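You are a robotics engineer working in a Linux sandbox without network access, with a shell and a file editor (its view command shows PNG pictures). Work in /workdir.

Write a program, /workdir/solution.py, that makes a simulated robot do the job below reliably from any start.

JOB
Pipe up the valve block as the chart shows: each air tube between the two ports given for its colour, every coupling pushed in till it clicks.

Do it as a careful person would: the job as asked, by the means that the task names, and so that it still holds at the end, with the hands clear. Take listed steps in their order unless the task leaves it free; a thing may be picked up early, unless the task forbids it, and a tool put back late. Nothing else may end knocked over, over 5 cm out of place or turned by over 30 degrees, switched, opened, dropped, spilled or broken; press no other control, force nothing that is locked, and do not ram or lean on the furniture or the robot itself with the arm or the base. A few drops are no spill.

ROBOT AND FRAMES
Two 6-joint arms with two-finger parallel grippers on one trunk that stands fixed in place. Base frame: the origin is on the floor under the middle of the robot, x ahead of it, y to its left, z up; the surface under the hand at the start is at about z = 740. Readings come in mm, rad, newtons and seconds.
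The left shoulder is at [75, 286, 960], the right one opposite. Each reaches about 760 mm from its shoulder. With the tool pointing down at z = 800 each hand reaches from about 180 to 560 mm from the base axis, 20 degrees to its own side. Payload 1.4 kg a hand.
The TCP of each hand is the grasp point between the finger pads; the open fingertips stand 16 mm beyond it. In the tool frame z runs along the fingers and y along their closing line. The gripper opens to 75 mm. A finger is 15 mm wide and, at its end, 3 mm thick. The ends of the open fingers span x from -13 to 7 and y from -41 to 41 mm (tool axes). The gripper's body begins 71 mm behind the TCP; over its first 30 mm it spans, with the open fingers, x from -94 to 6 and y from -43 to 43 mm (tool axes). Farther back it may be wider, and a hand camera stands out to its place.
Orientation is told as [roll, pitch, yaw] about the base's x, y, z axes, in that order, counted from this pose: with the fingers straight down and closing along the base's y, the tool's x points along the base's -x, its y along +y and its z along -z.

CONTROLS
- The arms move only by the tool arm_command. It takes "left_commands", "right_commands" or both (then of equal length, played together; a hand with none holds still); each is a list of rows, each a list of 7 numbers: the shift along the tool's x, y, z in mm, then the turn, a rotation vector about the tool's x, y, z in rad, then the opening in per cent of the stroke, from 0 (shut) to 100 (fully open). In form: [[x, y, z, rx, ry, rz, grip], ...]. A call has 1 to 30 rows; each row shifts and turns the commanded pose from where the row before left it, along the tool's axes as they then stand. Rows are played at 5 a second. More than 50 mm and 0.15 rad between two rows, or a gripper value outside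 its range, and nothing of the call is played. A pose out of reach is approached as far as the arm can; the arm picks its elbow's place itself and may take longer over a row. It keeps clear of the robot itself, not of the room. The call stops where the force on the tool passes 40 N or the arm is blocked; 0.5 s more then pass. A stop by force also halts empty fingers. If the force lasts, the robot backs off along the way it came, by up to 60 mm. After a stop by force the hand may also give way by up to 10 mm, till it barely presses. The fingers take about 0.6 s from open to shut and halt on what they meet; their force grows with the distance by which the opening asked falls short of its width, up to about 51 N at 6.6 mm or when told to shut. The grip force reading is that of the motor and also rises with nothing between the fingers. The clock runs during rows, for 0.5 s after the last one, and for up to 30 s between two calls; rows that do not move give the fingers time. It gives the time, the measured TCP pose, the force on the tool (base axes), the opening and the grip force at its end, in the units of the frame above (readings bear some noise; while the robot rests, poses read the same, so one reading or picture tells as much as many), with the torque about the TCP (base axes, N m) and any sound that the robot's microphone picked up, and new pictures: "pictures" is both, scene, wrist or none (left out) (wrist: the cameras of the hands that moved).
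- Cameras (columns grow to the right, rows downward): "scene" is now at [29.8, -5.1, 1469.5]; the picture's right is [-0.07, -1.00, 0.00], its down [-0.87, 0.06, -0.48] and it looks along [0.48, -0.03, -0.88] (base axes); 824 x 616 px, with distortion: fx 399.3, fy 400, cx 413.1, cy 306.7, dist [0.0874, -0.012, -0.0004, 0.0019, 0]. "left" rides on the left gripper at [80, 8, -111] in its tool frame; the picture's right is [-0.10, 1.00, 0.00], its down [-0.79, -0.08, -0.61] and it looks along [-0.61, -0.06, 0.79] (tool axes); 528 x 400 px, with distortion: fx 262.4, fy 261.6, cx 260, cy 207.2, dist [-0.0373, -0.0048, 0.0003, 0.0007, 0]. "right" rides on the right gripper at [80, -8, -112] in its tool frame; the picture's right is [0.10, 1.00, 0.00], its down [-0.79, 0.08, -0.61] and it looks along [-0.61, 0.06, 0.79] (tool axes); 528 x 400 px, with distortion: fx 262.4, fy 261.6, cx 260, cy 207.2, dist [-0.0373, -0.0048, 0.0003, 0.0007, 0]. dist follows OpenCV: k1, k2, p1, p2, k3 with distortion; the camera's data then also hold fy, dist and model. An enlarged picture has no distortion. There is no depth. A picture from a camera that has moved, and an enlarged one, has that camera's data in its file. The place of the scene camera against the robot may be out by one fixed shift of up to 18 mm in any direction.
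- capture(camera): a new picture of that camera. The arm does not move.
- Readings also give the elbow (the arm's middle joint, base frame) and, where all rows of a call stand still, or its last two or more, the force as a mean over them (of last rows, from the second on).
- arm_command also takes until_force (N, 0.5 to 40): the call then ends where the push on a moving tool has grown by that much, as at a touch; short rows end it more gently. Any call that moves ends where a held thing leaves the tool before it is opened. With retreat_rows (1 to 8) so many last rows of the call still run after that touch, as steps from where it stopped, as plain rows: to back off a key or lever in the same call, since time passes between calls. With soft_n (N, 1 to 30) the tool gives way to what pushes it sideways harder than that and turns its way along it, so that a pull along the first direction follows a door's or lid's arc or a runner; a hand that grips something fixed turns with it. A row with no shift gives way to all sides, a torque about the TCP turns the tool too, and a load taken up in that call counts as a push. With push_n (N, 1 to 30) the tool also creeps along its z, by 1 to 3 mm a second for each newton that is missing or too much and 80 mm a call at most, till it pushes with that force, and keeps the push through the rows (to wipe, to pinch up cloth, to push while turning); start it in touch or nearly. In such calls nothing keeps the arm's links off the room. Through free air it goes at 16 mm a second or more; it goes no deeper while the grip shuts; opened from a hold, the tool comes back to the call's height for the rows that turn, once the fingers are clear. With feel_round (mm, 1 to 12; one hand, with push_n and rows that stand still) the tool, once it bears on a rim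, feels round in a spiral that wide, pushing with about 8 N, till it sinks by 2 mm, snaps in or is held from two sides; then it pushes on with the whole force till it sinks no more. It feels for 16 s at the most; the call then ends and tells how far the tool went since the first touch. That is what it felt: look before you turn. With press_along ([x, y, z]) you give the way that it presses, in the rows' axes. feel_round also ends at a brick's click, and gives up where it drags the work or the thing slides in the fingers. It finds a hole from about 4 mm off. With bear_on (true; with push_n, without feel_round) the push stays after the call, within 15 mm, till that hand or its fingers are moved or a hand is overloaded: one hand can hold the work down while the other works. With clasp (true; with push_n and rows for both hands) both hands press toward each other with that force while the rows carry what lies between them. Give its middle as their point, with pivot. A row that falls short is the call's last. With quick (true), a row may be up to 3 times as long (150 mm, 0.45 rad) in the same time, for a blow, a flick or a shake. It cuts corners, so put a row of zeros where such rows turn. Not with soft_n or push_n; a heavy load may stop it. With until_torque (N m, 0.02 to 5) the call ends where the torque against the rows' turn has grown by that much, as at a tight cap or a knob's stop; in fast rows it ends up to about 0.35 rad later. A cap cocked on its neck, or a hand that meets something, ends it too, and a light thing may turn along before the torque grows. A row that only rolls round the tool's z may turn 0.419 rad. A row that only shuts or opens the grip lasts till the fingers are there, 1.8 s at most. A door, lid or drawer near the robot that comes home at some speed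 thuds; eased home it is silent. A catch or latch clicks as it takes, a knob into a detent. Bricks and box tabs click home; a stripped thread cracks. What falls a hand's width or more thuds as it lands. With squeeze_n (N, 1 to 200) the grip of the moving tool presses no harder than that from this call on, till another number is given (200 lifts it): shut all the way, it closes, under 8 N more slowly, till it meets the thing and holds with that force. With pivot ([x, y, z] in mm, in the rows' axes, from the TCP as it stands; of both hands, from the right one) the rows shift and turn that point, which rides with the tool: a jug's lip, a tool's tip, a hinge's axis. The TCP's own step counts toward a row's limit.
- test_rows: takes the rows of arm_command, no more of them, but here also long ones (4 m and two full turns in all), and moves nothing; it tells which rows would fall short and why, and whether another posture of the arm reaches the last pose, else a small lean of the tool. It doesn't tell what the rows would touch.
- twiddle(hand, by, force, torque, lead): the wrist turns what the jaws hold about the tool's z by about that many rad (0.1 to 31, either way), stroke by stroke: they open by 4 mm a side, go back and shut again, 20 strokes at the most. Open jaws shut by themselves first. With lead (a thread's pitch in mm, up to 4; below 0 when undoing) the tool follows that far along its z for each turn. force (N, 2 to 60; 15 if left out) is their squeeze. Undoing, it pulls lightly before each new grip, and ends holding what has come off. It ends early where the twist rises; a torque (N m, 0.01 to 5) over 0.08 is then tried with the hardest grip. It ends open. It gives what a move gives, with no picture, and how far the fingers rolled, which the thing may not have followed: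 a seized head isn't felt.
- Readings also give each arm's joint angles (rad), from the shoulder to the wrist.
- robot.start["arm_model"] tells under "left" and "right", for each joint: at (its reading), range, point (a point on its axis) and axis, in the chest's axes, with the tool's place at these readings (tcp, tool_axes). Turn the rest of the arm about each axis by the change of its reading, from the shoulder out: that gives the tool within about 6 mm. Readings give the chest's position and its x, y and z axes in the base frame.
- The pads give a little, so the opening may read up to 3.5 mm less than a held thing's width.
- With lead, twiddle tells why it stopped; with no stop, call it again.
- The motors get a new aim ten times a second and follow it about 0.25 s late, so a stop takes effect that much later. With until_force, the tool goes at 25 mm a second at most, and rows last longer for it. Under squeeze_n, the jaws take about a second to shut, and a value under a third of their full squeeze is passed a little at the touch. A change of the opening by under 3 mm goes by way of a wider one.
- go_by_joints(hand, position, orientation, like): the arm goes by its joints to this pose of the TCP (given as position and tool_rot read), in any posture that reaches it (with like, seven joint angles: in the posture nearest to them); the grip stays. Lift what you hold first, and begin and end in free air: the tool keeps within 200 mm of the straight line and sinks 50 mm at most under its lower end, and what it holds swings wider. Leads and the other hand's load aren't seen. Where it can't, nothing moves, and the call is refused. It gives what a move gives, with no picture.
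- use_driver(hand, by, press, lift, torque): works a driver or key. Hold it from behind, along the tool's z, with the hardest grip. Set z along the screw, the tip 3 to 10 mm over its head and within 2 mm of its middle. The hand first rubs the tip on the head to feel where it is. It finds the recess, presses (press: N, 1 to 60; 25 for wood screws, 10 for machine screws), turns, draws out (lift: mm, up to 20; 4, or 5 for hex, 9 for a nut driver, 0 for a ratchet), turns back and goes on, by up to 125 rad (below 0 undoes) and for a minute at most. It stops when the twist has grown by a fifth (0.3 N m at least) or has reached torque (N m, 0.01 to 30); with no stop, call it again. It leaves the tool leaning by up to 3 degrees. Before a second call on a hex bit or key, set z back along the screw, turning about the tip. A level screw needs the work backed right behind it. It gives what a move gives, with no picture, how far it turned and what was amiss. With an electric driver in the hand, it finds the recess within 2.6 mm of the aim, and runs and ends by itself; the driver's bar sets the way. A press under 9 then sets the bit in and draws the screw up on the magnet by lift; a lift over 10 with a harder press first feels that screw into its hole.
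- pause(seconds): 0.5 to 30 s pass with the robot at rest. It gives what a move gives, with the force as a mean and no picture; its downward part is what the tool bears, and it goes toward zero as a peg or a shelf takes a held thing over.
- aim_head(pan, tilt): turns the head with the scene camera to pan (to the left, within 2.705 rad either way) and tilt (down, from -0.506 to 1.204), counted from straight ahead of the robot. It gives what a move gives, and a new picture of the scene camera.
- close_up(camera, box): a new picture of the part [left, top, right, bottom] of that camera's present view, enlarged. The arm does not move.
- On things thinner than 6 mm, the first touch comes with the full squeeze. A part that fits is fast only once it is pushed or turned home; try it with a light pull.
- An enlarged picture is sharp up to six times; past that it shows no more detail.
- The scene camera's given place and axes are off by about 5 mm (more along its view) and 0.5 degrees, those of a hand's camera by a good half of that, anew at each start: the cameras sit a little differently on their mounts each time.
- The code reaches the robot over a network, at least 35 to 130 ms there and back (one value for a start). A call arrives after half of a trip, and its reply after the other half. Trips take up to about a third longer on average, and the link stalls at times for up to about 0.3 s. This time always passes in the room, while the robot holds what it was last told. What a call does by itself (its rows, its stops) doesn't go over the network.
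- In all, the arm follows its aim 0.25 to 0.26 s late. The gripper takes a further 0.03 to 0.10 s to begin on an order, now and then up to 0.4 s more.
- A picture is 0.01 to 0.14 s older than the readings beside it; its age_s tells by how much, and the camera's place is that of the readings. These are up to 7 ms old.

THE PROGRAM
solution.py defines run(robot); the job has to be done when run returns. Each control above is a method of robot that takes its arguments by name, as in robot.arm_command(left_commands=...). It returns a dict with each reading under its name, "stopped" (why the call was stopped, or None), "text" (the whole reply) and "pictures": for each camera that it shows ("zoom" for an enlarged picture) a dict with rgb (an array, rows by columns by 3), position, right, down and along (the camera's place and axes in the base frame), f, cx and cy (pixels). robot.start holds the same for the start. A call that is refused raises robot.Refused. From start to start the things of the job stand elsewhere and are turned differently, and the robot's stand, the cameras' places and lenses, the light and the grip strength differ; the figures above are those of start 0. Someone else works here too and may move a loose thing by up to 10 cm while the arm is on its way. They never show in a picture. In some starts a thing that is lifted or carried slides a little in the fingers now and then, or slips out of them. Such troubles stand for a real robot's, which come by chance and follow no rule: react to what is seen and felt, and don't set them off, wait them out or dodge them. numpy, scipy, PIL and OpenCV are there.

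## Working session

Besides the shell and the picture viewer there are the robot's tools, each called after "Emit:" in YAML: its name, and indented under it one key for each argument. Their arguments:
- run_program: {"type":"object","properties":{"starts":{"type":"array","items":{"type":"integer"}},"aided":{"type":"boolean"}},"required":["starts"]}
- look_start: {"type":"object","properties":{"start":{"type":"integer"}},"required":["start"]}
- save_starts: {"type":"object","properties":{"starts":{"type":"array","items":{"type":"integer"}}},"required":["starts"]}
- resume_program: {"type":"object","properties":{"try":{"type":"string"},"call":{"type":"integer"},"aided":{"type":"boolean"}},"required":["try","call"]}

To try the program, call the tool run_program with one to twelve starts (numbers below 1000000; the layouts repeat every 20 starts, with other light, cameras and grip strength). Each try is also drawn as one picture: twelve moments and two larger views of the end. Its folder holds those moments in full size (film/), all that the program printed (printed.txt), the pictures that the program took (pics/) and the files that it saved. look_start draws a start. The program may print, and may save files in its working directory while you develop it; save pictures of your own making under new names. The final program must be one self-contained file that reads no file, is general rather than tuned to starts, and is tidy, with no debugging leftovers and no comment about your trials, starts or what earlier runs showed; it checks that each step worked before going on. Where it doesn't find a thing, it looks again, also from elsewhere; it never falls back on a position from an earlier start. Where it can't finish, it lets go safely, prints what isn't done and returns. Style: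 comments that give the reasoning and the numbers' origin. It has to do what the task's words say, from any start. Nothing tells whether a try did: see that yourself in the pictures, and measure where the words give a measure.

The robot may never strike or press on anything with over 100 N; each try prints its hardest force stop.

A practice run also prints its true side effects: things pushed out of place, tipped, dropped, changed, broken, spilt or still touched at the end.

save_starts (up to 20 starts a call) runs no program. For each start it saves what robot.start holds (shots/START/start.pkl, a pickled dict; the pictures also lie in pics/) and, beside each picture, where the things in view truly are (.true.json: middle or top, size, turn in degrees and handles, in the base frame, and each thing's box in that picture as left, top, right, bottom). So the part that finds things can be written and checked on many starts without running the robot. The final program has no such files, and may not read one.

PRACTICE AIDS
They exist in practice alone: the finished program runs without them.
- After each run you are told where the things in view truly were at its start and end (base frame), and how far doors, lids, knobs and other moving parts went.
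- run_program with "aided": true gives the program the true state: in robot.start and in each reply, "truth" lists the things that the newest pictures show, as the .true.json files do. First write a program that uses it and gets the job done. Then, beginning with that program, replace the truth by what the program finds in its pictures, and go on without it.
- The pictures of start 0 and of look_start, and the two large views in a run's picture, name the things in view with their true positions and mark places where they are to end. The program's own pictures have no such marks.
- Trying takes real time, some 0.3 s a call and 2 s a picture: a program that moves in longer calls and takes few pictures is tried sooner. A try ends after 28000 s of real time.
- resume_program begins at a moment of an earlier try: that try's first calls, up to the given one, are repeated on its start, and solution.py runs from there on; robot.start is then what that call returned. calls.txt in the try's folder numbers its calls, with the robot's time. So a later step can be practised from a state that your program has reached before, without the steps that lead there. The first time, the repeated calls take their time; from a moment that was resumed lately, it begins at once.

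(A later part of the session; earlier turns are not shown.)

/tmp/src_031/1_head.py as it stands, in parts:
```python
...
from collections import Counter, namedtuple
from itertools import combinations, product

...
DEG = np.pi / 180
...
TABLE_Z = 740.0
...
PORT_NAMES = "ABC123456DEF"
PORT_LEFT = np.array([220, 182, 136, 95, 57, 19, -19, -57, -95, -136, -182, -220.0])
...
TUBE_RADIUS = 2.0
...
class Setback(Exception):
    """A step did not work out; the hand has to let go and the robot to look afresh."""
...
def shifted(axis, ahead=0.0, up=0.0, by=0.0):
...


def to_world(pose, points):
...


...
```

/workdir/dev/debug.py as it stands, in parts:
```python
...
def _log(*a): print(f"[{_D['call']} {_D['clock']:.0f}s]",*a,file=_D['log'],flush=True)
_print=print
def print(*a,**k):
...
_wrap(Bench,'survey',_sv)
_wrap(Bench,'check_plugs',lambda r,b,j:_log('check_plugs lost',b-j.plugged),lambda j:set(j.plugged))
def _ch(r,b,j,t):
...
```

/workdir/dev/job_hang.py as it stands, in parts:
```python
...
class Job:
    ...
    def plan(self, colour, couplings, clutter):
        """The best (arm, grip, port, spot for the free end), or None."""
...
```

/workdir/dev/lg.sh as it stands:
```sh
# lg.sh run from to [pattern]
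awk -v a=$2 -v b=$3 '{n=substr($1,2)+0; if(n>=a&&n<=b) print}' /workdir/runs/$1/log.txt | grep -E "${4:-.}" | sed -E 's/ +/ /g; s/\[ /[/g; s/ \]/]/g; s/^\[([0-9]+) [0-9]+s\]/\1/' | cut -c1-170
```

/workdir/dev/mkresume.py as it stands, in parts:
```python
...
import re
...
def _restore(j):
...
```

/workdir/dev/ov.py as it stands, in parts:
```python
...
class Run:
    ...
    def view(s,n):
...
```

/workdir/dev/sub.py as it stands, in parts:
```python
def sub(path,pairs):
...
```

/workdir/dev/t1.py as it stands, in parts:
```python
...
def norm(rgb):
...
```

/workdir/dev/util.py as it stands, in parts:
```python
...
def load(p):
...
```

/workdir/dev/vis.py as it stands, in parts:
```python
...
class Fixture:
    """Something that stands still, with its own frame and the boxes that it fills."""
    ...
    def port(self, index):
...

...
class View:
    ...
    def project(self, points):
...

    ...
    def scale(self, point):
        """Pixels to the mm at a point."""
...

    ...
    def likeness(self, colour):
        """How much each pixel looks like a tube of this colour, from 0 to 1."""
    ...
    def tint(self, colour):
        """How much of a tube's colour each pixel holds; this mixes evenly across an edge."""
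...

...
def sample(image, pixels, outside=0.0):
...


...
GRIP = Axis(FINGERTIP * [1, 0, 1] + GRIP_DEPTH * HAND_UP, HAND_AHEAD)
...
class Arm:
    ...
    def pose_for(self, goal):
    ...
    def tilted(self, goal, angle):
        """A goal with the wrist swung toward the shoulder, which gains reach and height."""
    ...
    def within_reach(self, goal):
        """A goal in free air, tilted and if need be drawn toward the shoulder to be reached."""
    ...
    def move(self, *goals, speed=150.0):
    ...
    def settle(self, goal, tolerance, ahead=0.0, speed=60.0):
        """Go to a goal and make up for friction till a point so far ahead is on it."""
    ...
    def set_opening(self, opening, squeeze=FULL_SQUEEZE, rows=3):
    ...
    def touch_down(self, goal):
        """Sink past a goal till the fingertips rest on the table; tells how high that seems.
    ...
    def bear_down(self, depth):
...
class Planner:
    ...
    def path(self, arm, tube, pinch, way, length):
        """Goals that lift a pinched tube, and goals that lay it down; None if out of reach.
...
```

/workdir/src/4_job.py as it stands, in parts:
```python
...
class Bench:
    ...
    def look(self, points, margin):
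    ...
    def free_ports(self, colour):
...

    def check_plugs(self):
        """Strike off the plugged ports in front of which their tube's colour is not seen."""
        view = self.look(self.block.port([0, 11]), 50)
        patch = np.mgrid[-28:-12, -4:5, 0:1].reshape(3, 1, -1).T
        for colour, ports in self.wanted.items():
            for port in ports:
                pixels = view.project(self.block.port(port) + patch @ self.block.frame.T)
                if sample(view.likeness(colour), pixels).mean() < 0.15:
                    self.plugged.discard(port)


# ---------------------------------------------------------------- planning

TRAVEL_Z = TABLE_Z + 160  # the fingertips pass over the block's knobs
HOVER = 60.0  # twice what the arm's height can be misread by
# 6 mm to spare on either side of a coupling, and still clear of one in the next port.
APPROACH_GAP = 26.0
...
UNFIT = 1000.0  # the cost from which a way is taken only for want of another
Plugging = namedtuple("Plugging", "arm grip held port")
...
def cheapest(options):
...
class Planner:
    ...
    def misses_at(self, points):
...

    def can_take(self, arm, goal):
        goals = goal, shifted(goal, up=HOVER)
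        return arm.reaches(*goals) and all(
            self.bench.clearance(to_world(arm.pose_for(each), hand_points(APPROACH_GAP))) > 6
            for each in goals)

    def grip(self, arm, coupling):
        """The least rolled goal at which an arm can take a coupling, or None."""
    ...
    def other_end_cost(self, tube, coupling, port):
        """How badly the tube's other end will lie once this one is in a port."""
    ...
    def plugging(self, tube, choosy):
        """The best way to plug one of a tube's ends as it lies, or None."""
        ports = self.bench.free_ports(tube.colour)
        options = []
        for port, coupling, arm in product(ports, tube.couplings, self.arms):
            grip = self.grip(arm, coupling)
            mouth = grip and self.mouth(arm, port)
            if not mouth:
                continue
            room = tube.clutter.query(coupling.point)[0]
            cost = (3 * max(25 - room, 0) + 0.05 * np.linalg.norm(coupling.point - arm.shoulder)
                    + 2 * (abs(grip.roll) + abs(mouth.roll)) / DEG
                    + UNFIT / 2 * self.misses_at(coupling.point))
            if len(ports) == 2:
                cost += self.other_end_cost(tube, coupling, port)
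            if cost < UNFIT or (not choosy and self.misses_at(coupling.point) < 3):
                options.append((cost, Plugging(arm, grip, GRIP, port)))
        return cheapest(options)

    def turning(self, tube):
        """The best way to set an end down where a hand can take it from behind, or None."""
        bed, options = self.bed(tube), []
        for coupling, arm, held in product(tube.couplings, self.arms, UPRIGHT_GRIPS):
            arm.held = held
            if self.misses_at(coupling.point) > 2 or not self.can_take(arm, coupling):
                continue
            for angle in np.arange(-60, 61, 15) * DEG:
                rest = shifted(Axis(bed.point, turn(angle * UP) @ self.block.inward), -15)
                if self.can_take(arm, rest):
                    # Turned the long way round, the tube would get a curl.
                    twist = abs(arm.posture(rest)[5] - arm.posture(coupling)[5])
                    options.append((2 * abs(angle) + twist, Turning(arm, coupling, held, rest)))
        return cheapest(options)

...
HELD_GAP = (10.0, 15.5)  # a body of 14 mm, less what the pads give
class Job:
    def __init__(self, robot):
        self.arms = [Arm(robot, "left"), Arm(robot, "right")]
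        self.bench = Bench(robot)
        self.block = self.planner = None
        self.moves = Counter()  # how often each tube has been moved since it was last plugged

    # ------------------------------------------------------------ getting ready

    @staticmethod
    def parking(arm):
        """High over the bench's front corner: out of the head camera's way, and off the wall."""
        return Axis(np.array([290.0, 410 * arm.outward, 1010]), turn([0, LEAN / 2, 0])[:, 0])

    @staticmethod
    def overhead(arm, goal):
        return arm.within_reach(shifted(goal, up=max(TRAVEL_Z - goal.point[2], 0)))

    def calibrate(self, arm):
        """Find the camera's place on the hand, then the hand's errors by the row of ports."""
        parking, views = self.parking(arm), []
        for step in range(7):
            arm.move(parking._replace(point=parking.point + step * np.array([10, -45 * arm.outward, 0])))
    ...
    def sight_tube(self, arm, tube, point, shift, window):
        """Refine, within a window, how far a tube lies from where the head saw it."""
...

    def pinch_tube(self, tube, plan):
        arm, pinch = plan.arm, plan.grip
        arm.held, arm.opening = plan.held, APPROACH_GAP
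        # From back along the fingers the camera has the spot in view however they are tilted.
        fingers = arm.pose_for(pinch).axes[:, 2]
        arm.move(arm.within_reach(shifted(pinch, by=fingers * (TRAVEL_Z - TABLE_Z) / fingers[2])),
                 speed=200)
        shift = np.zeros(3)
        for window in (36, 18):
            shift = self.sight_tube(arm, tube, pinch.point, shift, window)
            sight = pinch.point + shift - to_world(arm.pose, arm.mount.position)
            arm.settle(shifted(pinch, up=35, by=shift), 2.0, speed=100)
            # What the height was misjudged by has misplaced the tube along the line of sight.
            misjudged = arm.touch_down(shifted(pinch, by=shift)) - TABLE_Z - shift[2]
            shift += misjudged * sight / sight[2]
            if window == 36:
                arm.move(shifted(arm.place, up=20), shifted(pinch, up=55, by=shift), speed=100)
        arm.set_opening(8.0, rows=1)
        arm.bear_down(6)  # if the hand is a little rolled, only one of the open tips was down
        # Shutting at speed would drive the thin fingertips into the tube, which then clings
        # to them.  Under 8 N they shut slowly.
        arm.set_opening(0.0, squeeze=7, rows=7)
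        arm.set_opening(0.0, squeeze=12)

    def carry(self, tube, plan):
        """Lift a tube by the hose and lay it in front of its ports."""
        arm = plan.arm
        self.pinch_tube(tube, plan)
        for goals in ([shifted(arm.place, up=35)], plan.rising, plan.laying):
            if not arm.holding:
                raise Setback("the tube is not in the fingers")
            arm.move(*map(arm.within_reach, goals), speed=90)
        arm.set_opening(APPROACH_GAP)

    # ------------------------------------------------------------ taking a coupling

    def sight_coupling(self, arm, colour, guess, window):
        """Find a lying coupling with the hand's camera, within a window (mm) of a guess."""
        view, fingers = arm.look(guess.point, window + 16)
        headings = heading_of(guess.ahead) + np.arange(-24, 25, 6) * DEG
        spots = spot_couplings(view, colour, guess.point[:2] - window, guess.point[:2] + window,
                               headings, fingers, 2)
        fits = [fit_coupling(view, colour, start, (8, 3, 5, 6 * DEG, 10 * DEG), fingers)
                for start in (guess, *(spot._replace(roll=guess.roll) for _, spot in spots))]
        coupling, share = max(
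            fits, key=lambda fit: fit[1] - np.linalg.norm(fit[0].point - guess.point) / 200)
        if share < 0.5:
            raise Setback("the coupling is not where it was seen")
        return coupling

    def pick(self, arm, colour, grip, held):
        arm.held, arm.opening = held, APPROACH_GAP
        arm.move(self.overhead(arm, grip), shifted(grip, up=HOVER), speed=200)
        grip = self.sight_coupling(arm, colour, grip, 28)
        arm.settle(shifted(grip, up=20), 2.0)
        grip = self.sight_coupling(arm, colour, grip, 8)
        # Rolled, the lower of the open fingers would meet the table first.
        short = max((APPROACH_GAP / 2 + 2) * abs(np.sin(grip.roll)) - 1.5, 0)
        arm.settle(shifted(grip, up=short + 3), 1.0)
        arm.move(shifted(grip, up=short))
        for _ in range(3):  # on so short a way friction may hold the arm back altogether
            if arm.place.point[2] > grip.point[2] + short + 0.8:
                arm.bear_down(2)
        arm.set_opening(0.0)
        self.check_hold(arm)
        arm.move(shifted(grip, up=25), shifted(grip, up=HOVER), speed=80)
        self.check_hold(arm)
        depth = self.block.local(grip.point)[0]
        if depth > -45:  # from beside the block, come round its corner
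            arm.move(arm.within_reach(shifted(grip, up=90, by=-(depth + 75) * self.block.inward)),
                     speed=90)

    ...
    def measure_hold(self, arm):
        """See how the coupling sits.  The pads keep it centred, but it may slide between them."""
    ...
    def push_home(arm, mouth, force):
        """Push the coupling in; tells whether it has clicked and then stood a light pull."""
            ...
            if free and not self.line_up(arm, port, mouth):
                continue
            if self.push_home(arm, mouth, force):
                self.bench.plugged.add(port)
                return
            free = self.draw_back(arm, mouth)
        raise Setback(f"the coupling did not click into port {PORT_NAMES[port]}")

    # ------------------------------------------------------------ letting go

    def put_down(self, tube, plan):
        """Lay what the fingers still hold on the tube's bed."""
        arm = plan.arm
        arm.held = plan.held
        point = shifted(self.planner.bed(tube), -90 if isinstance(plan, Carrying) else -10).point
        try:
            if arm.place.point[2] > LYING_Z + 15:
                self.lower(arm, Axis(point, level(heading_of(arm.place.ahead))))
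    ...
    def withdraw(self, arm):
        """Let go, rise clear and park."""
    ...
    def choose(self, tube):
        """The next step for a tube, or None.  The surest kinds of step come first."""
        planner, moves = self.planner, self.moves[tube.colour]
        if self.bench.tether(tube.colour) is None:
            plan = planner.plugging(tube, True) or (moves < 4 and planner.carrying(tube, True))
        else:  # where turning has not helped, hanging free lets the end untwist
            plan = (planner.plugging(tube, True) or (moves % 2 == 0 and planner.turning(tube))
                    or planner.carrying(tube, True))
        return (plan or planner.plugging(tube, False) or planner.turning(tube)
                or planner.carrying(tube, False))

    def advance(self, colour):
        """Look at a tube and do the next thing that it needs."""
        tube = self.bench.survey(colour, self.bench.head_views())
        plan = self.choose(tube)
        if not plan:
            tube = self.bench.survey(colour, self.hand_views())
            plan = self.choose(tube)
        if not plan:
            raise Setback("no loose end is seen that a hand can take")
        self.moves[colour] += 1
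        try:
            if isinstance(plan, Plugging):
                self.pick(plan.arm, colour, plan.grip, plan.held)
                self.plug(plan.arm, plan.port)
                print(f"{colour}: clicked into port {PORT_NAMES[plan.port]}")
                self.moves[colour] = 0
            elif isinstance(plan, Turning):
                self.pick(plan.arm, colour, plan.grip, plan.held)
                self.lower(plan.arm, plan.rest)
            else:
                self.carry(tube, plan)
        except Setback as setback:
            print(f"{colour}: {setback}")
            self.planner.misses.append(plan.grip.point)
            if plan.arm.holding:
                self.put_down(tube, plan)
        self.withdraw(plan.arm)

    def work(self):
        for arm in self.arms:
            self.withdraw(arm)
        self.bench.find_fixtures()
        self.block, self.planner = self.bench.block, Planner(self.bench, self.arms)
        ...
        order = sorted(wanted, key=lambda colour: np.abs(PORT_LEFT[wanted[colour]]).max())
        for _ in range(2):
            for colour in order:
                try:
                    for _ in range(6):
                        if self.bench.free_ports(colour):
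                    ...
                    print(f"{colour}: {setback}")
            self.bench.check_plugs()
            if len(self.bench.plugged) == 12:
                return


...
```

View /tmp/a.png

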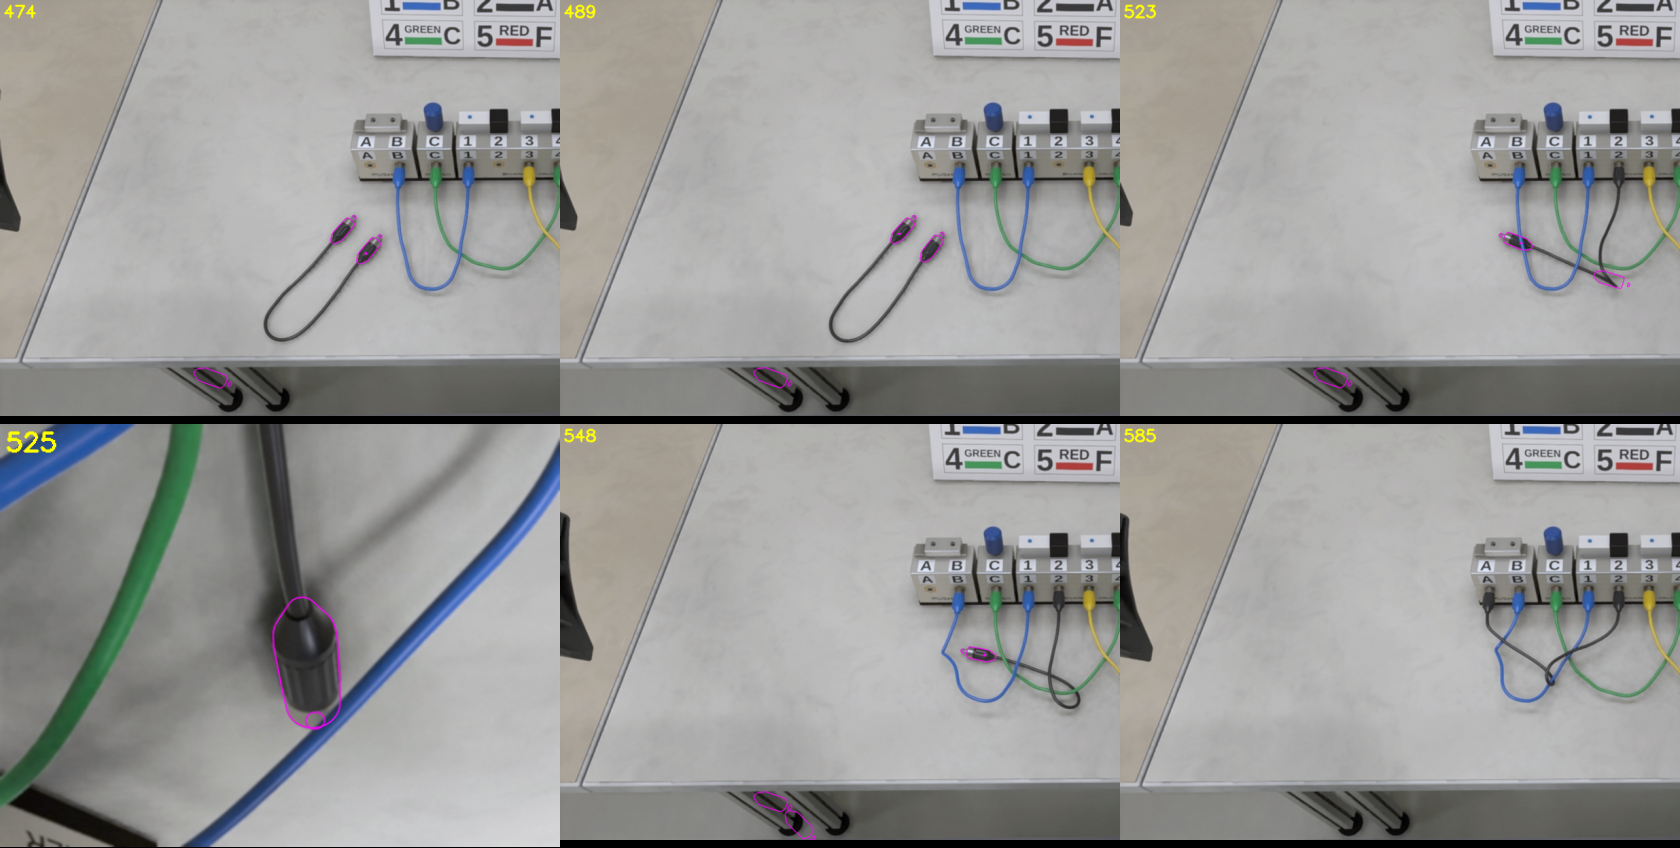

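```bash
cd /workdir/dev; cat > room.py <<'E'
import pickle,glob,sys,numpy as np
from scipy.spatial import cKDTree
for d in sorted(glob.glob('/workdir/runs/'+sys.argv[1])):
    rec=pickle.load(open(d+'/rec.pkl','rb'));out=[]
    for r in rec:
        if r[0]=='survey':
            m=[x for x in rec if x[0]=='marks' and x[1]==r[1]]
            for c in r[4]:
                if m and np.linalg.norm(m[0][2][0]-c[0])<1:
                    room=cKDTree(r[6]).query(c[0])[0]
                    if room<22: out.append(f'{r[2]}@{r[1]}:{room:.0f}')
    print(d.split('/')[-1],*out)
E
python room.py '03[012]*'
```

```text
030_start21 blue@274:13
030_start3 yellow@256:13 yellow@793:7 yellow@822:11 yellow@843:11 yellow@864:11 yellow@885:11 yellow@906:11
030_start30 green@72:11 yellow@210:12 blue@281:8 blue@314:11 red@633:11
031_start0
031_start2
031_start3
031_start5
031_start7 blue@268:20
031_start9 green@65:10 blue@265:9 blue@302:11
032_start11 yellow@202:21 blue@270:15
032_start12 green@64:10 green@99:22 blue@264:13
032_start13 black@523:5 black@548:20
032_start14 blue@269:9
032_start15 yellow@176:12 blue@241:9 red@523:21 red@542:16
032_start4
032_start6 blue@268:19
032_start8 blue@298:9 blue@341:11 blue@357:19 orange@780:14
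```

```bash
cd /workdir; tail -32 solution.py | cut -c1-200; for r in 034 035 036 037; do echo == $r; grep -E 'opening|HEARD|##' runs/${r}_start8/log.txt | sed -E 's/ +/ /g' | cut -c1-60 | head -24; done
```

```text
    try: _run(_R(robot))
    except _Abort: pass
    except Exception: _log(_tb.format_exc());raise
    finally:
        if 'job' in _D: _D['rec'].append(('bench',-1,[(f.middle,heading_of(f.inward)) for f in (_D['job'].block,_D['job'].chart)],_D['job'].wanted,[(a.misreading.state,tuple(a.mount)) for a in _D['J']
        _pk.dump(_D['rec'],open('rec.pkl','wb'))
        _print('plugged',len(_D['job'].plugged) if 'job' in _D else None,'cpu',round(_t.process_time()))

_S={'fx': [([489.44723648145464, -50.92280268054812, 781.0], -0.010966843766680869), ([808.9971530118427, -16.74804384950182, 920.641125938385], 0.06172893801591374)], 'wanted': {'black': [0, 4], 'blu
def _restore(j):
    b=j.bench;_D['job']=b;b.block=j.block=Fixture(*_S['fx'][0],BLOCK_BOXES);b.chart=Fixture(*_S['fx'][1],CHART_BOXES);b.wanted=_S['wanted'];j.planner=Planner(b,j.arms)
    b.eye_error=np.array(_S['eye']);b.eye=camera_pose(b.robot.capture(camera="scene")["pictures"]["scene"])
    for a,(s,p,x) in zip(j.arms,_S['arms']):
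        a.misreading.state=np.array(s);a.misreading.covariance*=0.1;a.mount=Pose(np.array(p),np.array(x));a.opening=APPROACH_GAP
def _work(j):
    _restore(j);j.bench.plugged={1,2,3,5,6,9}
    tube=j.bench.survey('orange',j.bench.head_views());plan=j.choose(tube);a=plan.arm
    j.pinch_tube(tube,plan);out={}
    st=lambda:f"{a.gap}/{_D['last'][a.side+'_gripper_force']:.0f}"
    for k in range(8):
        for pre,ps,o,sq in ((3.5,200,0,7),(3.5,200,0,12),(3.5,7,0,7),(3.5,12,0,12),(2.5,200,2.5,200),(2.0,12,2.0,12)):
            s=''
            try:
                a.set_opening(20.0)
                a.set_opening(float(pre),squeeze=ps,rows=4)
                for r in (5,2,2): a.set_opening(float(o),squeeze=sq,rows=r);s+='>'+st()
            except Setback as e: s+='stop'+st()
            out.setdefault((pre,ps,o,sq),[]).append(s)
    for k,v in out.items(): _print(k,*v)
    j.withdraw(plan.arm)
    j.bench.wanted={}
Job.work=_work
== 034
[25 500s] opening 8.0 8.5 0.0 [ 678. -424.9 748.3] h-4.1 p0.
[28 503s] opening 0.0 3.2 8.2 [ 681.5 -424.9 746.2] h-4.0 p1
[30 504s] opening 0.0 3.2 8.0 [ 681.4 -424.8 746. ] h-4.0 p1
[31 506s] opening 26.0 26.3 0.1 [ 681.9 -425.4 746.3] h-4.1 
[54 532s] opening 8.0 8.6 0.1 [ 687.3 -427.2 746.4] h-10.3 p
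[57 536s] opening 0.0 3.2 11.5 [ 687.8 -427.5 746. ] h-10.2 
[59 537s] opening 0.0 3.2 11.7 [ 687.8 -427.5 746. ] h-10.2 
[60 538s] opening 26.0 26.1 0.0 [ 689.5 -427.9 746. ] h-10.3
[83 565s] opening 8.0 8.3 0.1 [ 681.8 -431. 746.6] h-4.6 p0.
[86 568s] opening 0.0 0.0 46.3 [ 683.8 -430.8 746.2] h-4.5 p
[88 569s] opening 0.0 0.0 46.0 [ 684. -430.6 746.2] h-4.6 p0
[89 570s] opening 26.0 26.0 0.1 [ 684.4 -433. 746.2] h-4.9 p
[91 576s] ## Not done: the black tube is not in port A.
[91 576s] ## Not done: the black tube is not in port 2.
[91 576s] ## Not done: the red tube is not in port 5.
[91 576s] ## Not done: the red tube is not in port F.
[91 576s] ## Not done: the orange tube is not in port 6.
[91 576s] ## Not done: the orange tube is not in port E.
== 035
[24 500s] opening 8.0 8.1 0.0 [ 681.7 -427.2 747. ] h-3.6 p0
[26 502s] opening 3.2 3.6 3.1 [ 687.1 -428.8 747.4] h-3.7 p1
[27 504s] opening 0.0 3.2 8.3 [ 686.5 -429.7 746.2] h-3.5 p1
[28 506s] opening 0.0 3.2 7.3 [ 686.5 -429.7 746.2] h-3.5 p1
[29 507s] opening 26.0 26.3 0.1 [ 686.7 -432.6 746.4] h-3.8 
[30 508s] opening 8.0 8.6 0.1 [ 686.7 -429.4 746.1] h-3.8 p1
[31 509s] opening 3.2 3.2 5.0 [ 687. -428.7 746.3] h-3.8 p1.
[32 511s] opening 0.0 3.2 5.4 [ 687. -428.7 746.2] h-3.8 p1.
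[33 512s] opening 0.0 0.0 42.5 [ 687. -429. 746.3] h-3.6 p1.
[34 514s] opening 26.0 26.0 0.1 [ 687.5 -429.3 747.1] h-3.6 
[35 514s] opening 8.0 8.1 0.5 [ 687.4 -427.5 746. ] h-3.3 p2
[36 516s] opening 3.2 3.5 7.2 [ 687.8 -427.7 746.2] h-3.4 p1
[37 518s] opening 0.0 3.5 7.8 [ 687.7 -427.6 746.1] h-3.4 p1
[38 520s] opening 0.0 3.0 13.4 [ 688.3 -427.4 746.2] h-3.4 p
[39 521s] opening 26.0 26.0 0.1 [ 688.3 -430. 746.4] h-3.5 p
[40 522s] opening 8.0 8.1 0.0 [ 688.3 -428.7 746.2] h-3.3 p2
[41 524s] opening 0.0 1.0 57.9 [ 688.4 -428.8 746.2] h-3.4 p
[42 525s] opening 0.0 1.0 57.4 [ 688.4 -428.8 746.2] h-3.4 p
[43 527s] opening 26.0 26.0 0.1 [ 688.7 -428.5 746.3] h-3.5 
[44 528s] opening 8.0 8.1 0.3 [ 688.4 -428.6 746.2] h-3.3 p2
[45 530s] opening 0.0 0.0 46.6 [ 688.4 -428.6 746.2] h-3.3 p
[46 531s] opening 0.0 0.0 46.3 [ 688.4 -428.6 746.2] h-3.3 p
[47 532s] opening 26.0 26.0 0.2 [ 687.9 -429.1 746.6] h-3.7 
[48 533s] opening 8.0 8.1 0.1 [ 687.5 -428.2 746.1] h-3.4 p2
== 036
[25 501s] opening 8.0 8.5 0.1 [ 676.6 -423.6 746.4] h-3.7 p0
[27 504s] opening 0.0 2.9 12.0 [ 679.7 -424.7 746.1] h-3.7 p
[28 505s] opening 0.0 2.9 11.1 [ 679.7 -424.7 746.1] h-3.7 p
[29 506s] opening 26.0 25.7 0.1 [ 679.3 -431.9 746.3] h-4.7 
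[30 507s] opening 8.0 7.5 0.1 [ 679.8 -429.1 746.2] h-4.2 p1
[31 510s] opening 0.0 2.7 20.9 [ 679.9 -428. 746. ] h-4.1 p1
[32 511s] opening 0.0 2.7 20.7 [ 679.9 -428. 746. ] h-4.1 p1
[33 512s] opening 26.0 25.6 0.0 [ 680. -433.1 746.4] h-5.0 p
[34 513s] opening 8.0 7.2 0.0 [ 681.1 -428. 746.1] h-4.2 p1.
[35 516s] opening 0.0 2.7 24.9 [ 681.4 -427.5 746.2] h-4.2 p
[36 517s] opening 0.0 2.7 25.1 [ 681.4 -427.5 746.2] h-4.2 p
[37 518s] opening 26.0 25.7 0.1 [ 682. -429.6 746.4] h-4.7 p
[38 519s] opening 8.0 7.3 0.3 [ 682.6 -425.1 746.1] h-3.8 p1
[39 521s] opening 0.0 2.3 21.7 [ 682.9 -425.3 746. ] h-3.8 p
[40 522s] opening 0.0 2.3 22.0 [ 682.9 -425.3 746.1] h-3.8 p
[41 524s] opening 26.0 26.3 0.2 [ 682.9 -430.4 746.3] h-4.5 
[42 525s] opening 3.2 3.4 5.1 [ 683.4 -424.6 745.9] h-4.1 p1
[43 527s] opening 0.0 3.4 5.0 [ 683.4 -424.6 745.9] h-4.1 p1
[44 528s] opening 0.0 0.0 41.6 [ 683.7 -423.3 746.2] h-4.0 p
[45 530s] opening 26.0 26.0 0.5 [ 683.9 -424.1 746.1] h-3.9 
[46 533s] opening 0.0 3.2 8.6 [ 684.2 -422.9 746.1] h-3.7 p2
[47 534s] opening 0.0 3.2 8.3 [ 684.2 -422.9 746.1] h-3.7 p2
[48 535s] opening 26.0 26.3 0.1 [ 684.8 -425.4 746.3] h-3.7 
[49 539s] opening 0.0 2.1 30.2 [ 685. -423.8 746.2] h-3.8 p2
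== 037
[24 500s] opening 8.0 8.1 0.0 [ 680. -425.9 746.8] h-4.1 p0.
[26 503s] opening 0.0 3.4 7.6 [ 683.3 -426.8 746. ] h-4.0 p1
[27 504s] opening 0.0 3.4 7.5 [ 683.3 -426.8 746. ] h-4.0 p1
[28 506s] opening 20.0 20.4 0.0 [ 683.6 -428.7 746.2] h-4.2 
[29 507s] opening 3.5 3.6 4.7 [ 684.1 -427.4 746.3] h-4.2 p1
[30 509s] opening 0.0 3.6 4.8 [ 684.2 -427.4 746.2] h-4.2 p1
[31 510s] opening 0.0 3.6 4.8 [ 684.2 -427.4 746.2] h-4.2 p1
[32 511s] opening 0.0 3.6 4.5 [ 684.2 -427.4 746.2] h-4.2 p1
[33 512s] opening 20.0 19.6 0.0 [ 685.4 -428.2 746.3] h-4.3 
[34 514s] opening 3.5 3.6 3.3 [ 685.8 -427.1 746.1] h-4.2 p2
[35 515s] opening 0.0 0.8 55.3 [ 686. -427.1 746.1] h-4.1 p2
[36 516s] opening 0.0 0.8 55.4 [ 686. -427.1 746.1] h-4.1 p2
[37 517s] opening 0.0 0.8 55.4 [ 686. -427.1 746.1] h-4.1 p2
[38 519s] opening 20.0 19.8 0.0 [ 687. -427.5 746.1] h-4.1 p
[39 521s] opening 3.5 3.5 3.8 [ 686.9 -427.7 746.2] h-4.2 p2
[40 522s] opening 0.0 0.0 40.1 [ 687.4 -424. 746. ] h-3.6 p2
[41 524s] opening 0.0 0.0 41.1 [ 687.9 -421. 746. ] h-3.2 p2
[42 524s] opening 0.0 0.0 40.8 [ 688.1 -420. 746.1] h-3.2 p2
[43 526s] opening 20.0 19.8 0.0 [ 688.6 -415.5 746.2] h-3.0 
[44 528s] opening 3.5 3.6 2.4 [ 688. -419.6 746.2] h-3.3 p2.
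[45 530s] opening 0.0 2.9 14.4 [ 688. -419.8 746.2] h-3.3 p2
[46 531s] opening 0.0 2.9 13.8 [ 688. -419.8 746.2] h-3.3 p2
[47 532s] opening 0.0 2.9 14.4 [ 688. -419.8 746.2] h-3.3 p2
[48 533s] opening 20.0 19.8 0.2 [ 688.2 -413.8 746.2] h-2.9 
```

```bash
cd /workdir/dev; cat > depth2.py <<'E'
from ov import *
from vis import *
np.set_printoptions(precision=1,linewidth=220,suppress=True)
rows=[]
for d in sorted(glob.glob('/workdir/runs/'+sys.argv[1])):
    R=Run(os.path.basename(d));n=max(r[1] for r in R.rec if r[0]=='view');v=R.view(n);B=Fixture(*R.rec[-1][2][0],())
    out=np.zeros(12);ims=[None]*12
    g=np.mgrid[-48:6:0.25,-10:10.1:0.25,0:1][...,0].transpose(1,2,0)
    for c,ps in R.rec[-1][3].items():
        for p in ps:
            px=v.project(B.port(p)+g@B.frame.T)
            L=sample(v.likeness(c),px)
            w=L.sum(1)*0.25;x=g[:,0,0]
            # where the cone passes half width
            wide=np.median(w[(x>-24)&(x<-16)]);thin=np.median(w[x<-43])
            f=np.clip((w-thin)/(wide-thin),0.25,0.75)*2-0.5
            out[p]=-20-(f[x<-20]).sum()*0.25
            ims[p]=(np.clip(sample(v.rgb,px)*0.75,0,1)*255).astype('uint8')[::-1,::-1,::-1]
    print(os.path.basename(d),round(v.scale(B.middle),2),round(np.median(out),1),out-np.median(out))
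    rows.append(np.hstack(ims))
cv2.imwrite('/tmp/a.png',np.vstack([rows[i] for i in (3,8,9)]) if len(rows)>9 else np.vstack(rows))
E
python depth2.py '03[12]*'
```

```text
031_start0 1.52 -30.4 [ 1.8 -0.3 -0.3 -0.   1.7  0.5  0.   0.4  0.5 -1.  -0.4 -0.1]
031_start2 1.52 -31.3 [ 1.4  0.1  0.5  0.2 -0.3  0.4 -0.4  0.1 -0.3 -0.4 -0.7 -0.1]
031_start3 1.51 -30.4 [ 2.6  0.1  0.2 -0.   2.3 -0.2  0.   0.3 -0.2 -0.5 -0.  -0.3]
031_start5 1.52 -30.4 [ 1.5  0.  -0.6 -5.8  1.7 -0.3 -0.   0.4  0.1 -0.   0.  -0.1]
031_start7 1.52 -30.7 [ 1.9  0.  -0.  -0.2  2.2  0.3 -0.   0.7  0.2 -0.4 -0.3 -1. ]
031_start9 1.52 -30.1 [ 1.9 -0.3 -0.  -0.3  0.9  0.3 -0.3  0.1  0.1 -0.3  0.  -0.8]
032_start11 1.52 -30.9 [ 0.8 -0.4  0.2 -0.2 -0.3  0.3  0.   0.1 -0.   0.2 -0.3 -0. ]
032_start12 1.52 -30.1 [ 1.7 -0.5 -0.7 -0.6  1.9  0.3 -0.2  0.3  0.2 -0.1  0.  -0. ]
032_start13 1.52 -30.4 [ 1.7 -2.  -0.2 -0.   2.1  0.2  0.   0.   0.2 -0.3 -0.3 -0. ]
032_start14 1.52 -30.5 [ 1.4 -0.5 -0.5 -0.3  1.8 -0.1 -0.2  0.3  0.  -0.   0.1  0.3]
032_start15 1.52 -30.4 [ 1.1 -0.6 -0.2 -0.4  1.9  0.  -0.2  0.  -0.1 -0.   0.1  0.1]
032_start4 1.52 -31.1 [ 0.4 -0.1  0.3  0.  -0.4  0.2  0.4  0.2 -0.  -0.  -0.2 -0.1]
032_start6 1.52 -30.2 [ 2.3 -0.3 -0.1 -0.1  1.6  0.3  0.1  0.3  0.1 -0.1 -0.1 -0.2]
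032_start8 1.51 -30.2 [ 0.9 -0.6 -0.  -0.6  1.9  0.2 -0.2  0.  -0.1  0.   0.1 -1.5]
```

View /tmp/a.png

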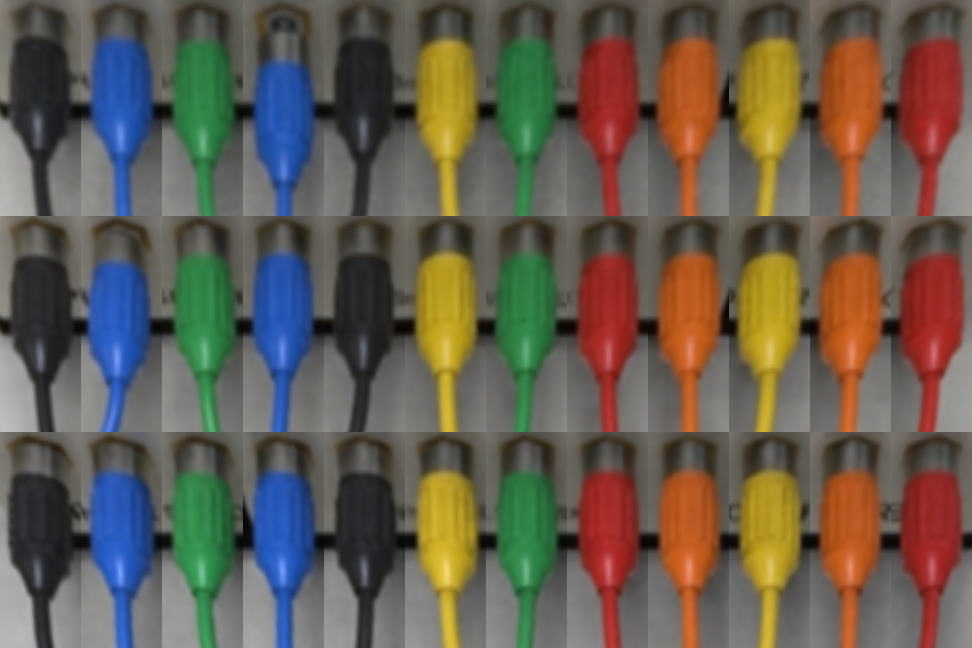

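```bash
cd /workdir/dev; cat > depth3.py <<'E'
from ov import *
from vis import *
np.set_printoptions(precision=1,linewidth=220,suppress=True)
for d in sorted(glob.glob('/workdir/runs/'+sys.argv[1])):
    R=Run(os.path.basename(d));n=max(r[1] for r in R.rec if r[0]=='view');v=R.view(n);B=Fixture(*R.rec[-1][2][0],())
    out=np.zeros(12)
    depths=np.arange(-16,-1,0.1)
    g=np.array([[(x,y,0) for y in range(-3,4)] for x in depths])
    for c,ps in R.rec[-1][3].items():
        for p in ps:
            t=sample(v.tint(c),v.project(B.port(p)+g@B.frame.T)).mean(1)
            out[p]=depths[10+(t[:-20]-t[20:]).argmax()]
    print(os.path.basename(d),round(np.median(out),1),out-np.median(out))
E
python depth3.py '03[12]*'
```

```text
031_start0 -4.1 [ 0.   0.  -0.1  0.   0.   0.2  0.2  0.2  0.2 -0.7 -0.3 -0.3]
031_start2 -3.8 [ 0.5  0.2  0.1  0.2  0.   0.3 -0.6 -0.  -0.3 -0.4 -0.6 -0. ]
031_start3 -4.1 [ 0.   0.2  0.1  0.4  0.  -0.3 -0.1  0.  -0.5 -0.6 -0.  -0.1]
031_start5 -4.2 [ 0.7  0.4 -0.2 -5.4  0.5 -0.4  0.1  0.2  0.  -0.1 -0.  -0.2]
031_start7 -4.2 [-0.1  0.1  0.1  0.   0.   0.2  0.   0.  -0.2 -0.6 -0.6 -1.3]
031_start9 -3.9 [ 0.  -0.1  0.2  0.  -0.2  0.1 -0.1  0.   0.1 -0.2 -0.  -0.8]
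032_start11 -3.9 [-0.3 -0.1 -0.1  0.  -0.   0.1  0.1 -0.   0.1  0.1  0.  -0.1]
032_start12 -4.3 [-0.3 -0.1 -0.4 -0.2 -0.3  0.2  0.   0.1  0.3  0.   0.2  0.1]
032_start13 -4.0 [-0.3 -1.8 -0.1  0.3  0.3  0.2  0.2 -0.1  0.3  0.   0.  -0.3]
032_start14 -4.4 [-0.4 -0.1 -0.1 -0.  -0.  -0.   0.   0.1  0.1  0.1  0.2  0.2]
032_start15 -4.1 [-0.2 -0.  -0.2 -0.1  0.   0.1 -0.2 -0.   0.1  0.   0.1  0. ]
032_start4 -3.6 [ 0.   0.   0.   0.1  0.1  0.2  0.2 -0.1 -0.3 -0.4 -0.3 -0.3]
032_start6 -3.8 [ 0.   0.   0.2  0.3 -0.2  0.2  0.1  0.1  0.   0.  -0.1 -0.2]
032_start8 -4.1 [-0.1  0.2  0.   0.1  0.1  0.3  0.   0.   0.1 -0.1  0.  -1.4]
```

```bash
cd /workdir; ls runs/032_start8 runs/032_start8/film | head -30; sh dev/lg.sh 032_start8 770 780 'press|HEARD|##|opening'; sh dev/lg.sh 031_start7 630 680 'press|HEARD|##|opening'; sh dev/lg.sh 032_start11 635 680 'press|HEARD|##|opening'
```

```text
runs/032_start8:
calls.txt
film
film.png
log.txt
pics
printed.txt
rec.pkl
solution.py

runs/032_start8/film:
00_0s.png
01_29s.png
02_67s.png
03_120s.png
04_168s.png
05_240s.png
06_331s.png
07_467s.png
08_615s.png
09_757s.png
10_885s.png
11_1003s.png
771 press 6 tip [6.4 0.2 1.7] h-0.4 p0.5 r0 F [-7.4, -1.6, 0.2] 12.2
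772 HEARD snap STOP None
772 press 22 tip [10.7 2.1 0.4] h-0.3 p0.4 r0 F [1.0, -0.3, 2.7] 12.2
773 press -6 tip [8.9 2.2 -0.6] h-0.2 p-0.3 r0 F [5.4, -0.1, 1.6] 12.2
774 press -3 tip [11. 0.4 0.6] h-0.3 p0.2 r0 F [-2.9, 0.4, 0.5] 12.2
774 ## red: clicked into port F
775 opening 26.0 26.3 0.0 [467.2 -270.8 780.7] h-0.3 p0.1 r0
646 press 6 tip [0. -0.2 1.3] h-0.4 p-0.5 r0 F [-9.1, -0.6, 1.4] 12.2
647 HEARD snap STOP None
647 press 22 tip [3.2 1. -0.] h-0.2 p-0.7 r-0 F [-3.5, -0.9, 7.1] 12.2
648 press -6 tip [1.5 -0.1 -1.] h-0.2 p-1.4 r-0 F [1.6, 0.3, 6.3] 12.2
649 press -3 tip [3.3 0.1 -0.2] h-0.2 p-1.3 r-0 F [-8.7, -0.6, 6.2] 12.2
649 ## red: clicked into port F
650 opening 26.0 26.2 0.1 [446.4 -259.5 782.2] h-0.1 p-1.3 r0
647 press 6 tip [5.5 -0.9 0.8] h0.4 p0.4 r-0 F [-7.3, -0.6, 3.0] 12.2
648 HEARD snap STOP None
648 press 22 tip [9.7 -0.2 -0.2] h0.6 p0.2 r0 F [-4.9, 0.3, 2.8] 12.2
649 press -6 tip [7.6 1.8 -1.4] h1.1 p-0.4 r0 F [6.0, 0.1, 1.1] 12.2
650 press -3 tip [10. -0.7 -0.4] h0.9 p-0.1 r0 F [-5.4, -0.1, 4.1] 12.2
650 ## red: clicked into port F
651 opening 26.0 26.4 0.1 [507.2 -223.4 781.9] h0.6 p0.5 r0
```

```bash
cd /workdir; cp -r src /tmp/src_032; cat > /tmp/e.py <<'E'
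import sys; sys.path.insert(0,'/workdir/dev')
from sub import sub
sub('/workdir/src/4_job.py',[
(("    def check_plugs(self):","\n\n# ---------------------------------------------------------------- planning"),
'''    def check_plugs(self):
        """Strike off the ports whose coupling is gone; tells how far the others stand out."""
        view = self.look(self.block.port([0, 11]), 50)
        depths = np.arange(-22, -1, 0.1)
        strip = np.array([[(depth, left, 0) for left in range(-3, 4)] for depth in depths])
        seams = {}  # where the colour gives way to the sleeve's steel
        for colour, ports in self.wanted.items():
            for port in self.plugged.intersection(ports):
                pixels = view.project(self.block.port(port) + strip @ self.block.frame.T)
                if sample(view.likeness(colour), pixels[depths < -12]).mean() > 0.15:
                    tint = sample(view.tint(colour), pixels).mean(axis=1)
                    seams[port] = depths[(tint[:-20] - tint[20:]).argmax()]
        self.plugged = set(seams)
        return {port: np.median(list(seams.values())) - seam for port, seam in seams.items()}
'''),
('''    def can_take(self, arm, goal):''','''    @staticmethod
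    def covered(tube, coupling):
        """Whether another tube runs across a coupling, so that the fingers would catch it too."""
        return tube.clutter.query(coupling.point)[0] < 8

    def can_take(self, arm, goal):'''),
(("            room = tube.clutter.query(coupling.point)[0]","        return cheapest(options)"),
'''            room = tube.clutter.query(coupling.point)[0]
            misses = max(self.misses_at(coupling.point) - 1, 0)  # one may be a chance slip
            cost = (3 * max(25 - room, 0) + 0.05 * np.linalg.norm(coupling.point - arm.shoulder)
                    + 2 * (abs(grip.roll) + abs(mouth.roll)) / DEG
                    + UNFIT * (misses / 2 + self.covered(tube, coupling)))
            if len(ports) == 2:
                cost += self.other_end_cost(tube, coupling, port)
            if cost < UNFIT or (not choosy and misses < 3):
                options.append((cost, Plugging(arm, grip, GRIP, port)))
'''),
("    def turning(self, tube):","    def turning(self, tube, choosy):"),
('''            if self.misses_at(coupling.point) > 2 or not self.can_take(arm, coupling):
''','''            if (self.misses_at(coupling.point) > 3 or (choosy and self.covered(tube, coupling))
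                    or not self.can_take(arm, coupling)):
'''),
(("    def pinch_tube(self, tube, plan):","    # ------------------------------------------------------------ taking a coupling"),
'''    def feel_table(self, arm, pinch, shift):
        """Set the fingertips down at a shifted goal; returns the shift, refined by the touch."""
        sight = pinch.point + shift - to_world(arm.pose, arm.mount.position)
        arm.settle(shifted(pinch, up=35, by=shift), 2.0, speed=100)
        # What the height was misjudged by has misplaced the tube along the line of sight.
        misjudged = arm.touch_down(shifted(pinch, by=shift)) - TABLE_Z - shift[2]
        return shift + misjudged * sight / sight[2]

    def straddle_tube(self, tube, plan):
        """Set the fingertips on the table either side of a tube."""
        arm, pinch = plan.arm, plan.grip
        arm.held, arm.opening = plan.held, APPROACH_GAP
        # From back along the fingers the camera has the spot in view however they are tilted.
        fingers = arm.pose_for(pinch).axes[:, 2]
        arm.move(arm.within_reach(shifted(pinch, by=fingers * (TRAVEL_Z - TABLE_Z) / fingers[2])),
                 speed=200)
        shift = self.sight_tube(arm, tube, pinch.point, np.zeros(3), 36)
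        shift = self.feel_table(arm, pinch, shift)
        arm.move(shifted(arm.place, up=20), shifted(pinch, up=55, by=shift), speed=100)
        self.feel_table(arm, pinch, self.sight_tube(arm, tube, pinch.point, shift, 18))
        arm.set_opening(4 * TUBE_RADIUS, rows=1)
        arm.bear_down(6)  # if the hand is a little rolled, only one of the open tips was down

    @staticmethod
    def pinch_tube(arm):
        """Shut gently on a tube, and again if that squashes it flat: so held, it slips out.

        Shutting at speed would drive the thin fingertips into the tube, which then clings
        to them.  Under 8 N they shut slowly.
        """
        for _ in range(6):
            with suppress(Setback):  # a squashed tube may stop the call as if it were lost
                arm.set_opening(0.0, squeeze=7, rows=7)
                arm.set_opening(0.0, squeeze=12)
                if arm.gap > 1.5:
                    return
            arm.set_opening(APPROACH_GAP)
            arm.set_opening(4 * TUBE_RADIUS, rows=1)
        raise Setback("the fingers get no hold of the tube")

    def carry(self, tube, plan):
        """Lift a tube by the hose and lay it in front of its ports."""
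        arm = plan.arm
        self.straddle_tube(tube, plan)
        self.pinch_tube(arm)
        arm.move(arm.within_reach(shifted(arm.place, up=35)), speed=90)
        for goals in (plan.rising, plan.laying):
            if not arm.holding:
                raise Setback("the tube is not in the fingers")
            arm.move(*map(arm.within_reach, goals), speed=90)
        arm.set_opening(APPROACH_GAP)

'''),
('''    # ------------------------------------------------------------ letting go
''','''    def push_again(self, port):
        """Take hold of a coupling in its port and push it home."""
        arm = self.arms[0 if PORT_LEFT[port] > 0 else 1]
        arm.held, arm.opening, arm.clicked = GRIP, APPROACH_GAP, False
        try:
            mouth = self.mouth(arm, port)
            arm.move(self.overhead(arm, shifted(mouth, -22)), shifted(mouth, -2, 40))
            arm.settle(shifted(mouth, 5, 15), 1.5)
            self.take_in_port(arm, shifted(mouth, 7))
            self.push_home(arm, mouth, 22)
        except Setback as setback:
            print(f"port {PORT_NAMES[port]}: {setback}")
        self.withdraw(arm)

    def inspect(self):
        """See that the couplings are still home, as a tug on a tube may have drawn one back."""
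        for port, gap in self.bench.check_plugs().items():
            if gap > 1.2:  # four times the scatter among couplings that are home
                self.push_again(port)
                if self.bench.check_plugs().get(port, 0) > 2.5:
                    self.bench.plugged.discard(port)

    # ------------------------------------------------------------ letting go
'''),
('''        arm.set_opening(APPROACH_GAP)
        arm.held = GRIP
        arm.settle(shifted(mouth, depth), 1.5)
        arm.set_opening(0.0)
        self.measure_hold(arm)
        return False

    def plug(self, arm, port):
        self.measure_hold(arm)
        mouth = self.planner.mouth(arm, port)
        if not mouth:
            raise Setback(f"port {PORT_NAMES[port]} is out of reach")
''','''        arm.set_opening(APPROACH_GAP)
        self.take_in_port(arm, shifted(mouth, depth))
        return False

    def take_in_port(self, arm, goal):
        arm.held = GRIP
        arm.settle(goal, 1.5)
        arm.set_opening(0.0)
        self.measure_hold(arm)

    def mouth(self, arm, port):
        mouth = self.planner.mouth(arm, port)
        if not mouth:
            raise Setback(f"port {PORT_NAMES[port]} is out of reach")
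        return mouth

    def plug(self, arm, port):
        self.measure_hold(arm)
        mouth = self.mouth(arm, port)
'''),
('''            if plan.arm.holding:
                self.put_down(tube, plan)
''','''            # A hose caught in place of a coupling may be a plugged one, and is let go at once.
            if plan.arm.holding and (isinstance(plan, Carrying) or plan.arm.gap > HELD_GAP[0]):
                self.put_down(tube, plan)
'''),
("(moves % 2 == 0 and planner.turning(tube))","(moves % 2 == 0 and planner.turning(tube, True))"),
("or planner.turning(tube)\n","or planner.turning(tube, False)\n"),
('''        for _ in range(2):
            for colour in order:
                try:
                    for _ in range(6):''','''        for _ in range(3):
            for colour in order:
                try:
                    for _ in range(8):  # a tube needs three steps if nothing goes wrong'''),
("            self.bench.check_plugs()\n            if len","            self.inspect()\n            if len"),
])
sub('/workdir/src/1_head.py',[("from itertools","from contextlib import suppress\nfrom itertools")])
sub('/workdir/dev/debug.py',[("_log('check_plugs lost',b-j.plugged)","_log('check_plugs lost',b-j.plugged,np.array([r.get(p,np.nan) for p in range(12)]))")])
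E
python /tmp/e.py; cat > /tmp/body.py <<'E'
def _work(j):
    _restore(j);j.bench.plugged={1,2,3,5,6,9,8,10,4}
    for _ in range(5):
        if j.bench.free_ports('black'): j.advance('black')
    j.inspect()
    j.push_again(5);j.push_again(10)
    _print(j.bench.check_plugs())
    j.bench.wanted={}
Job.work=_work
E
python dev/mkresume.py 032_start13 /tmp/body.py; sed -n 519,523p runs/032_start13/calls.txt | cut -c1-100
```

```text
519 625.6 s arm_command
520 626.8 s arm_command
521 631.4 s arm_command
522 631.4 s close_up
523 631.5 s close_up
```

Emit:
resume_program:
  try: "032_start13"
  call: 521

```text
start 13: the program ran to its end; ended at 767 s after 101 calls; force stops 0; side effects: none; picture: runs/038_start13/film.png
truly, at the start (base frame, mm): blue air tube middle [481.0, 314.0, 743.0]; blue coupling middle [427.0, 237.0, 747.0], turned 160.0 degrees; blue coupling middle [474.0, 220.0, 747.0], turned 160.0 degrees; black air tube middle [623.0, 342.0, 743.0]; black coupling middle [601.0, 251.0, 747.0], turned -178.0 degrees; black coupling middle [651.0, 253.0, 747.0], turned -178.0 degrees; yellow air tube middle [439.0, -478.0, 743.0]; yellow coupling middle [439.0, -383.0, 747.0], turned -15.0 degrees; yellow coupling middle [487.0, -397.0, 747.0], turned -15.0 degrees; green air tube middle [365.0, 374.0, 743.0]; green coupling middle [312.0, 296.0, 747.0], turned 161.0 degrees; green coupling middle [359.0, 280.0, 747.0], turned 161.0 degrees; red air tube middle [329.0, -354.0, 743.0]; red coupling middle [356.0, -264.0, 747.0], turned -32.0 degrees; red coupling middle [398.0, -290.0, 747.0], turned -32.0 degrees; orange air tube middle [459.0, -304.0, 743.0]
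truly, at the end (base frame, mm): blue air tube middle [386.0, 107.0, 774.0]; blue coupling middle [473.0, 49.0, 782.0], turned -91.0 degrees; blue coupling middle [473.0, 136.0, 782.0], turned -90.0 degrees; black air tube middle [398.0, 94.0, 779.0]; black coupling middle [473.0, 174.0, 782.0], turned 91.0 degrees; black coupling middle [473.0, 11.0, 782.0], turned -91.0 degrees; yellow air tube middle [391.0, -103.0, 769.0]; yellow coupling middle [473.0, -27.0, 782.0], turned -90.0 degrees; yellow coupling middle [473.0, -182.0, 782.0], turned -90.0 degrees; green air tube middle [391.0, 14.0, 770.0]; green coupling middle [473.0, -65.0, 782.0], turned -91.0 degrees; green coupling middle [473.0, 90.0, 782.0], turned -90.0 degrees; red air tube middle [329.0, -354.0, 743.0]; red coupling middle [356.0, -264.0, 747.0], turned -32.0 degrees; red coupling middle [398.0, -291.0, 747.0], turned -32.0 degrees; orange air tube middle [384.0, -184.0, 768.0]
{0: np.float64(-0.30000000000000426), 4: np.float64(-0.20000000000000284), 1: np.float64(0.0), 3: np.float64(-0.10000000000000142), 2: np.float64(0.0), 6: np.float64(0.0), 9: np.float64(0.20000000000000284), 5: np.float64(0.10000000000000142), 8: np.float64(-0.10000000000000142), 10: np.float64(0.5000000000000071)}
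plugged 10 cpu 17
```

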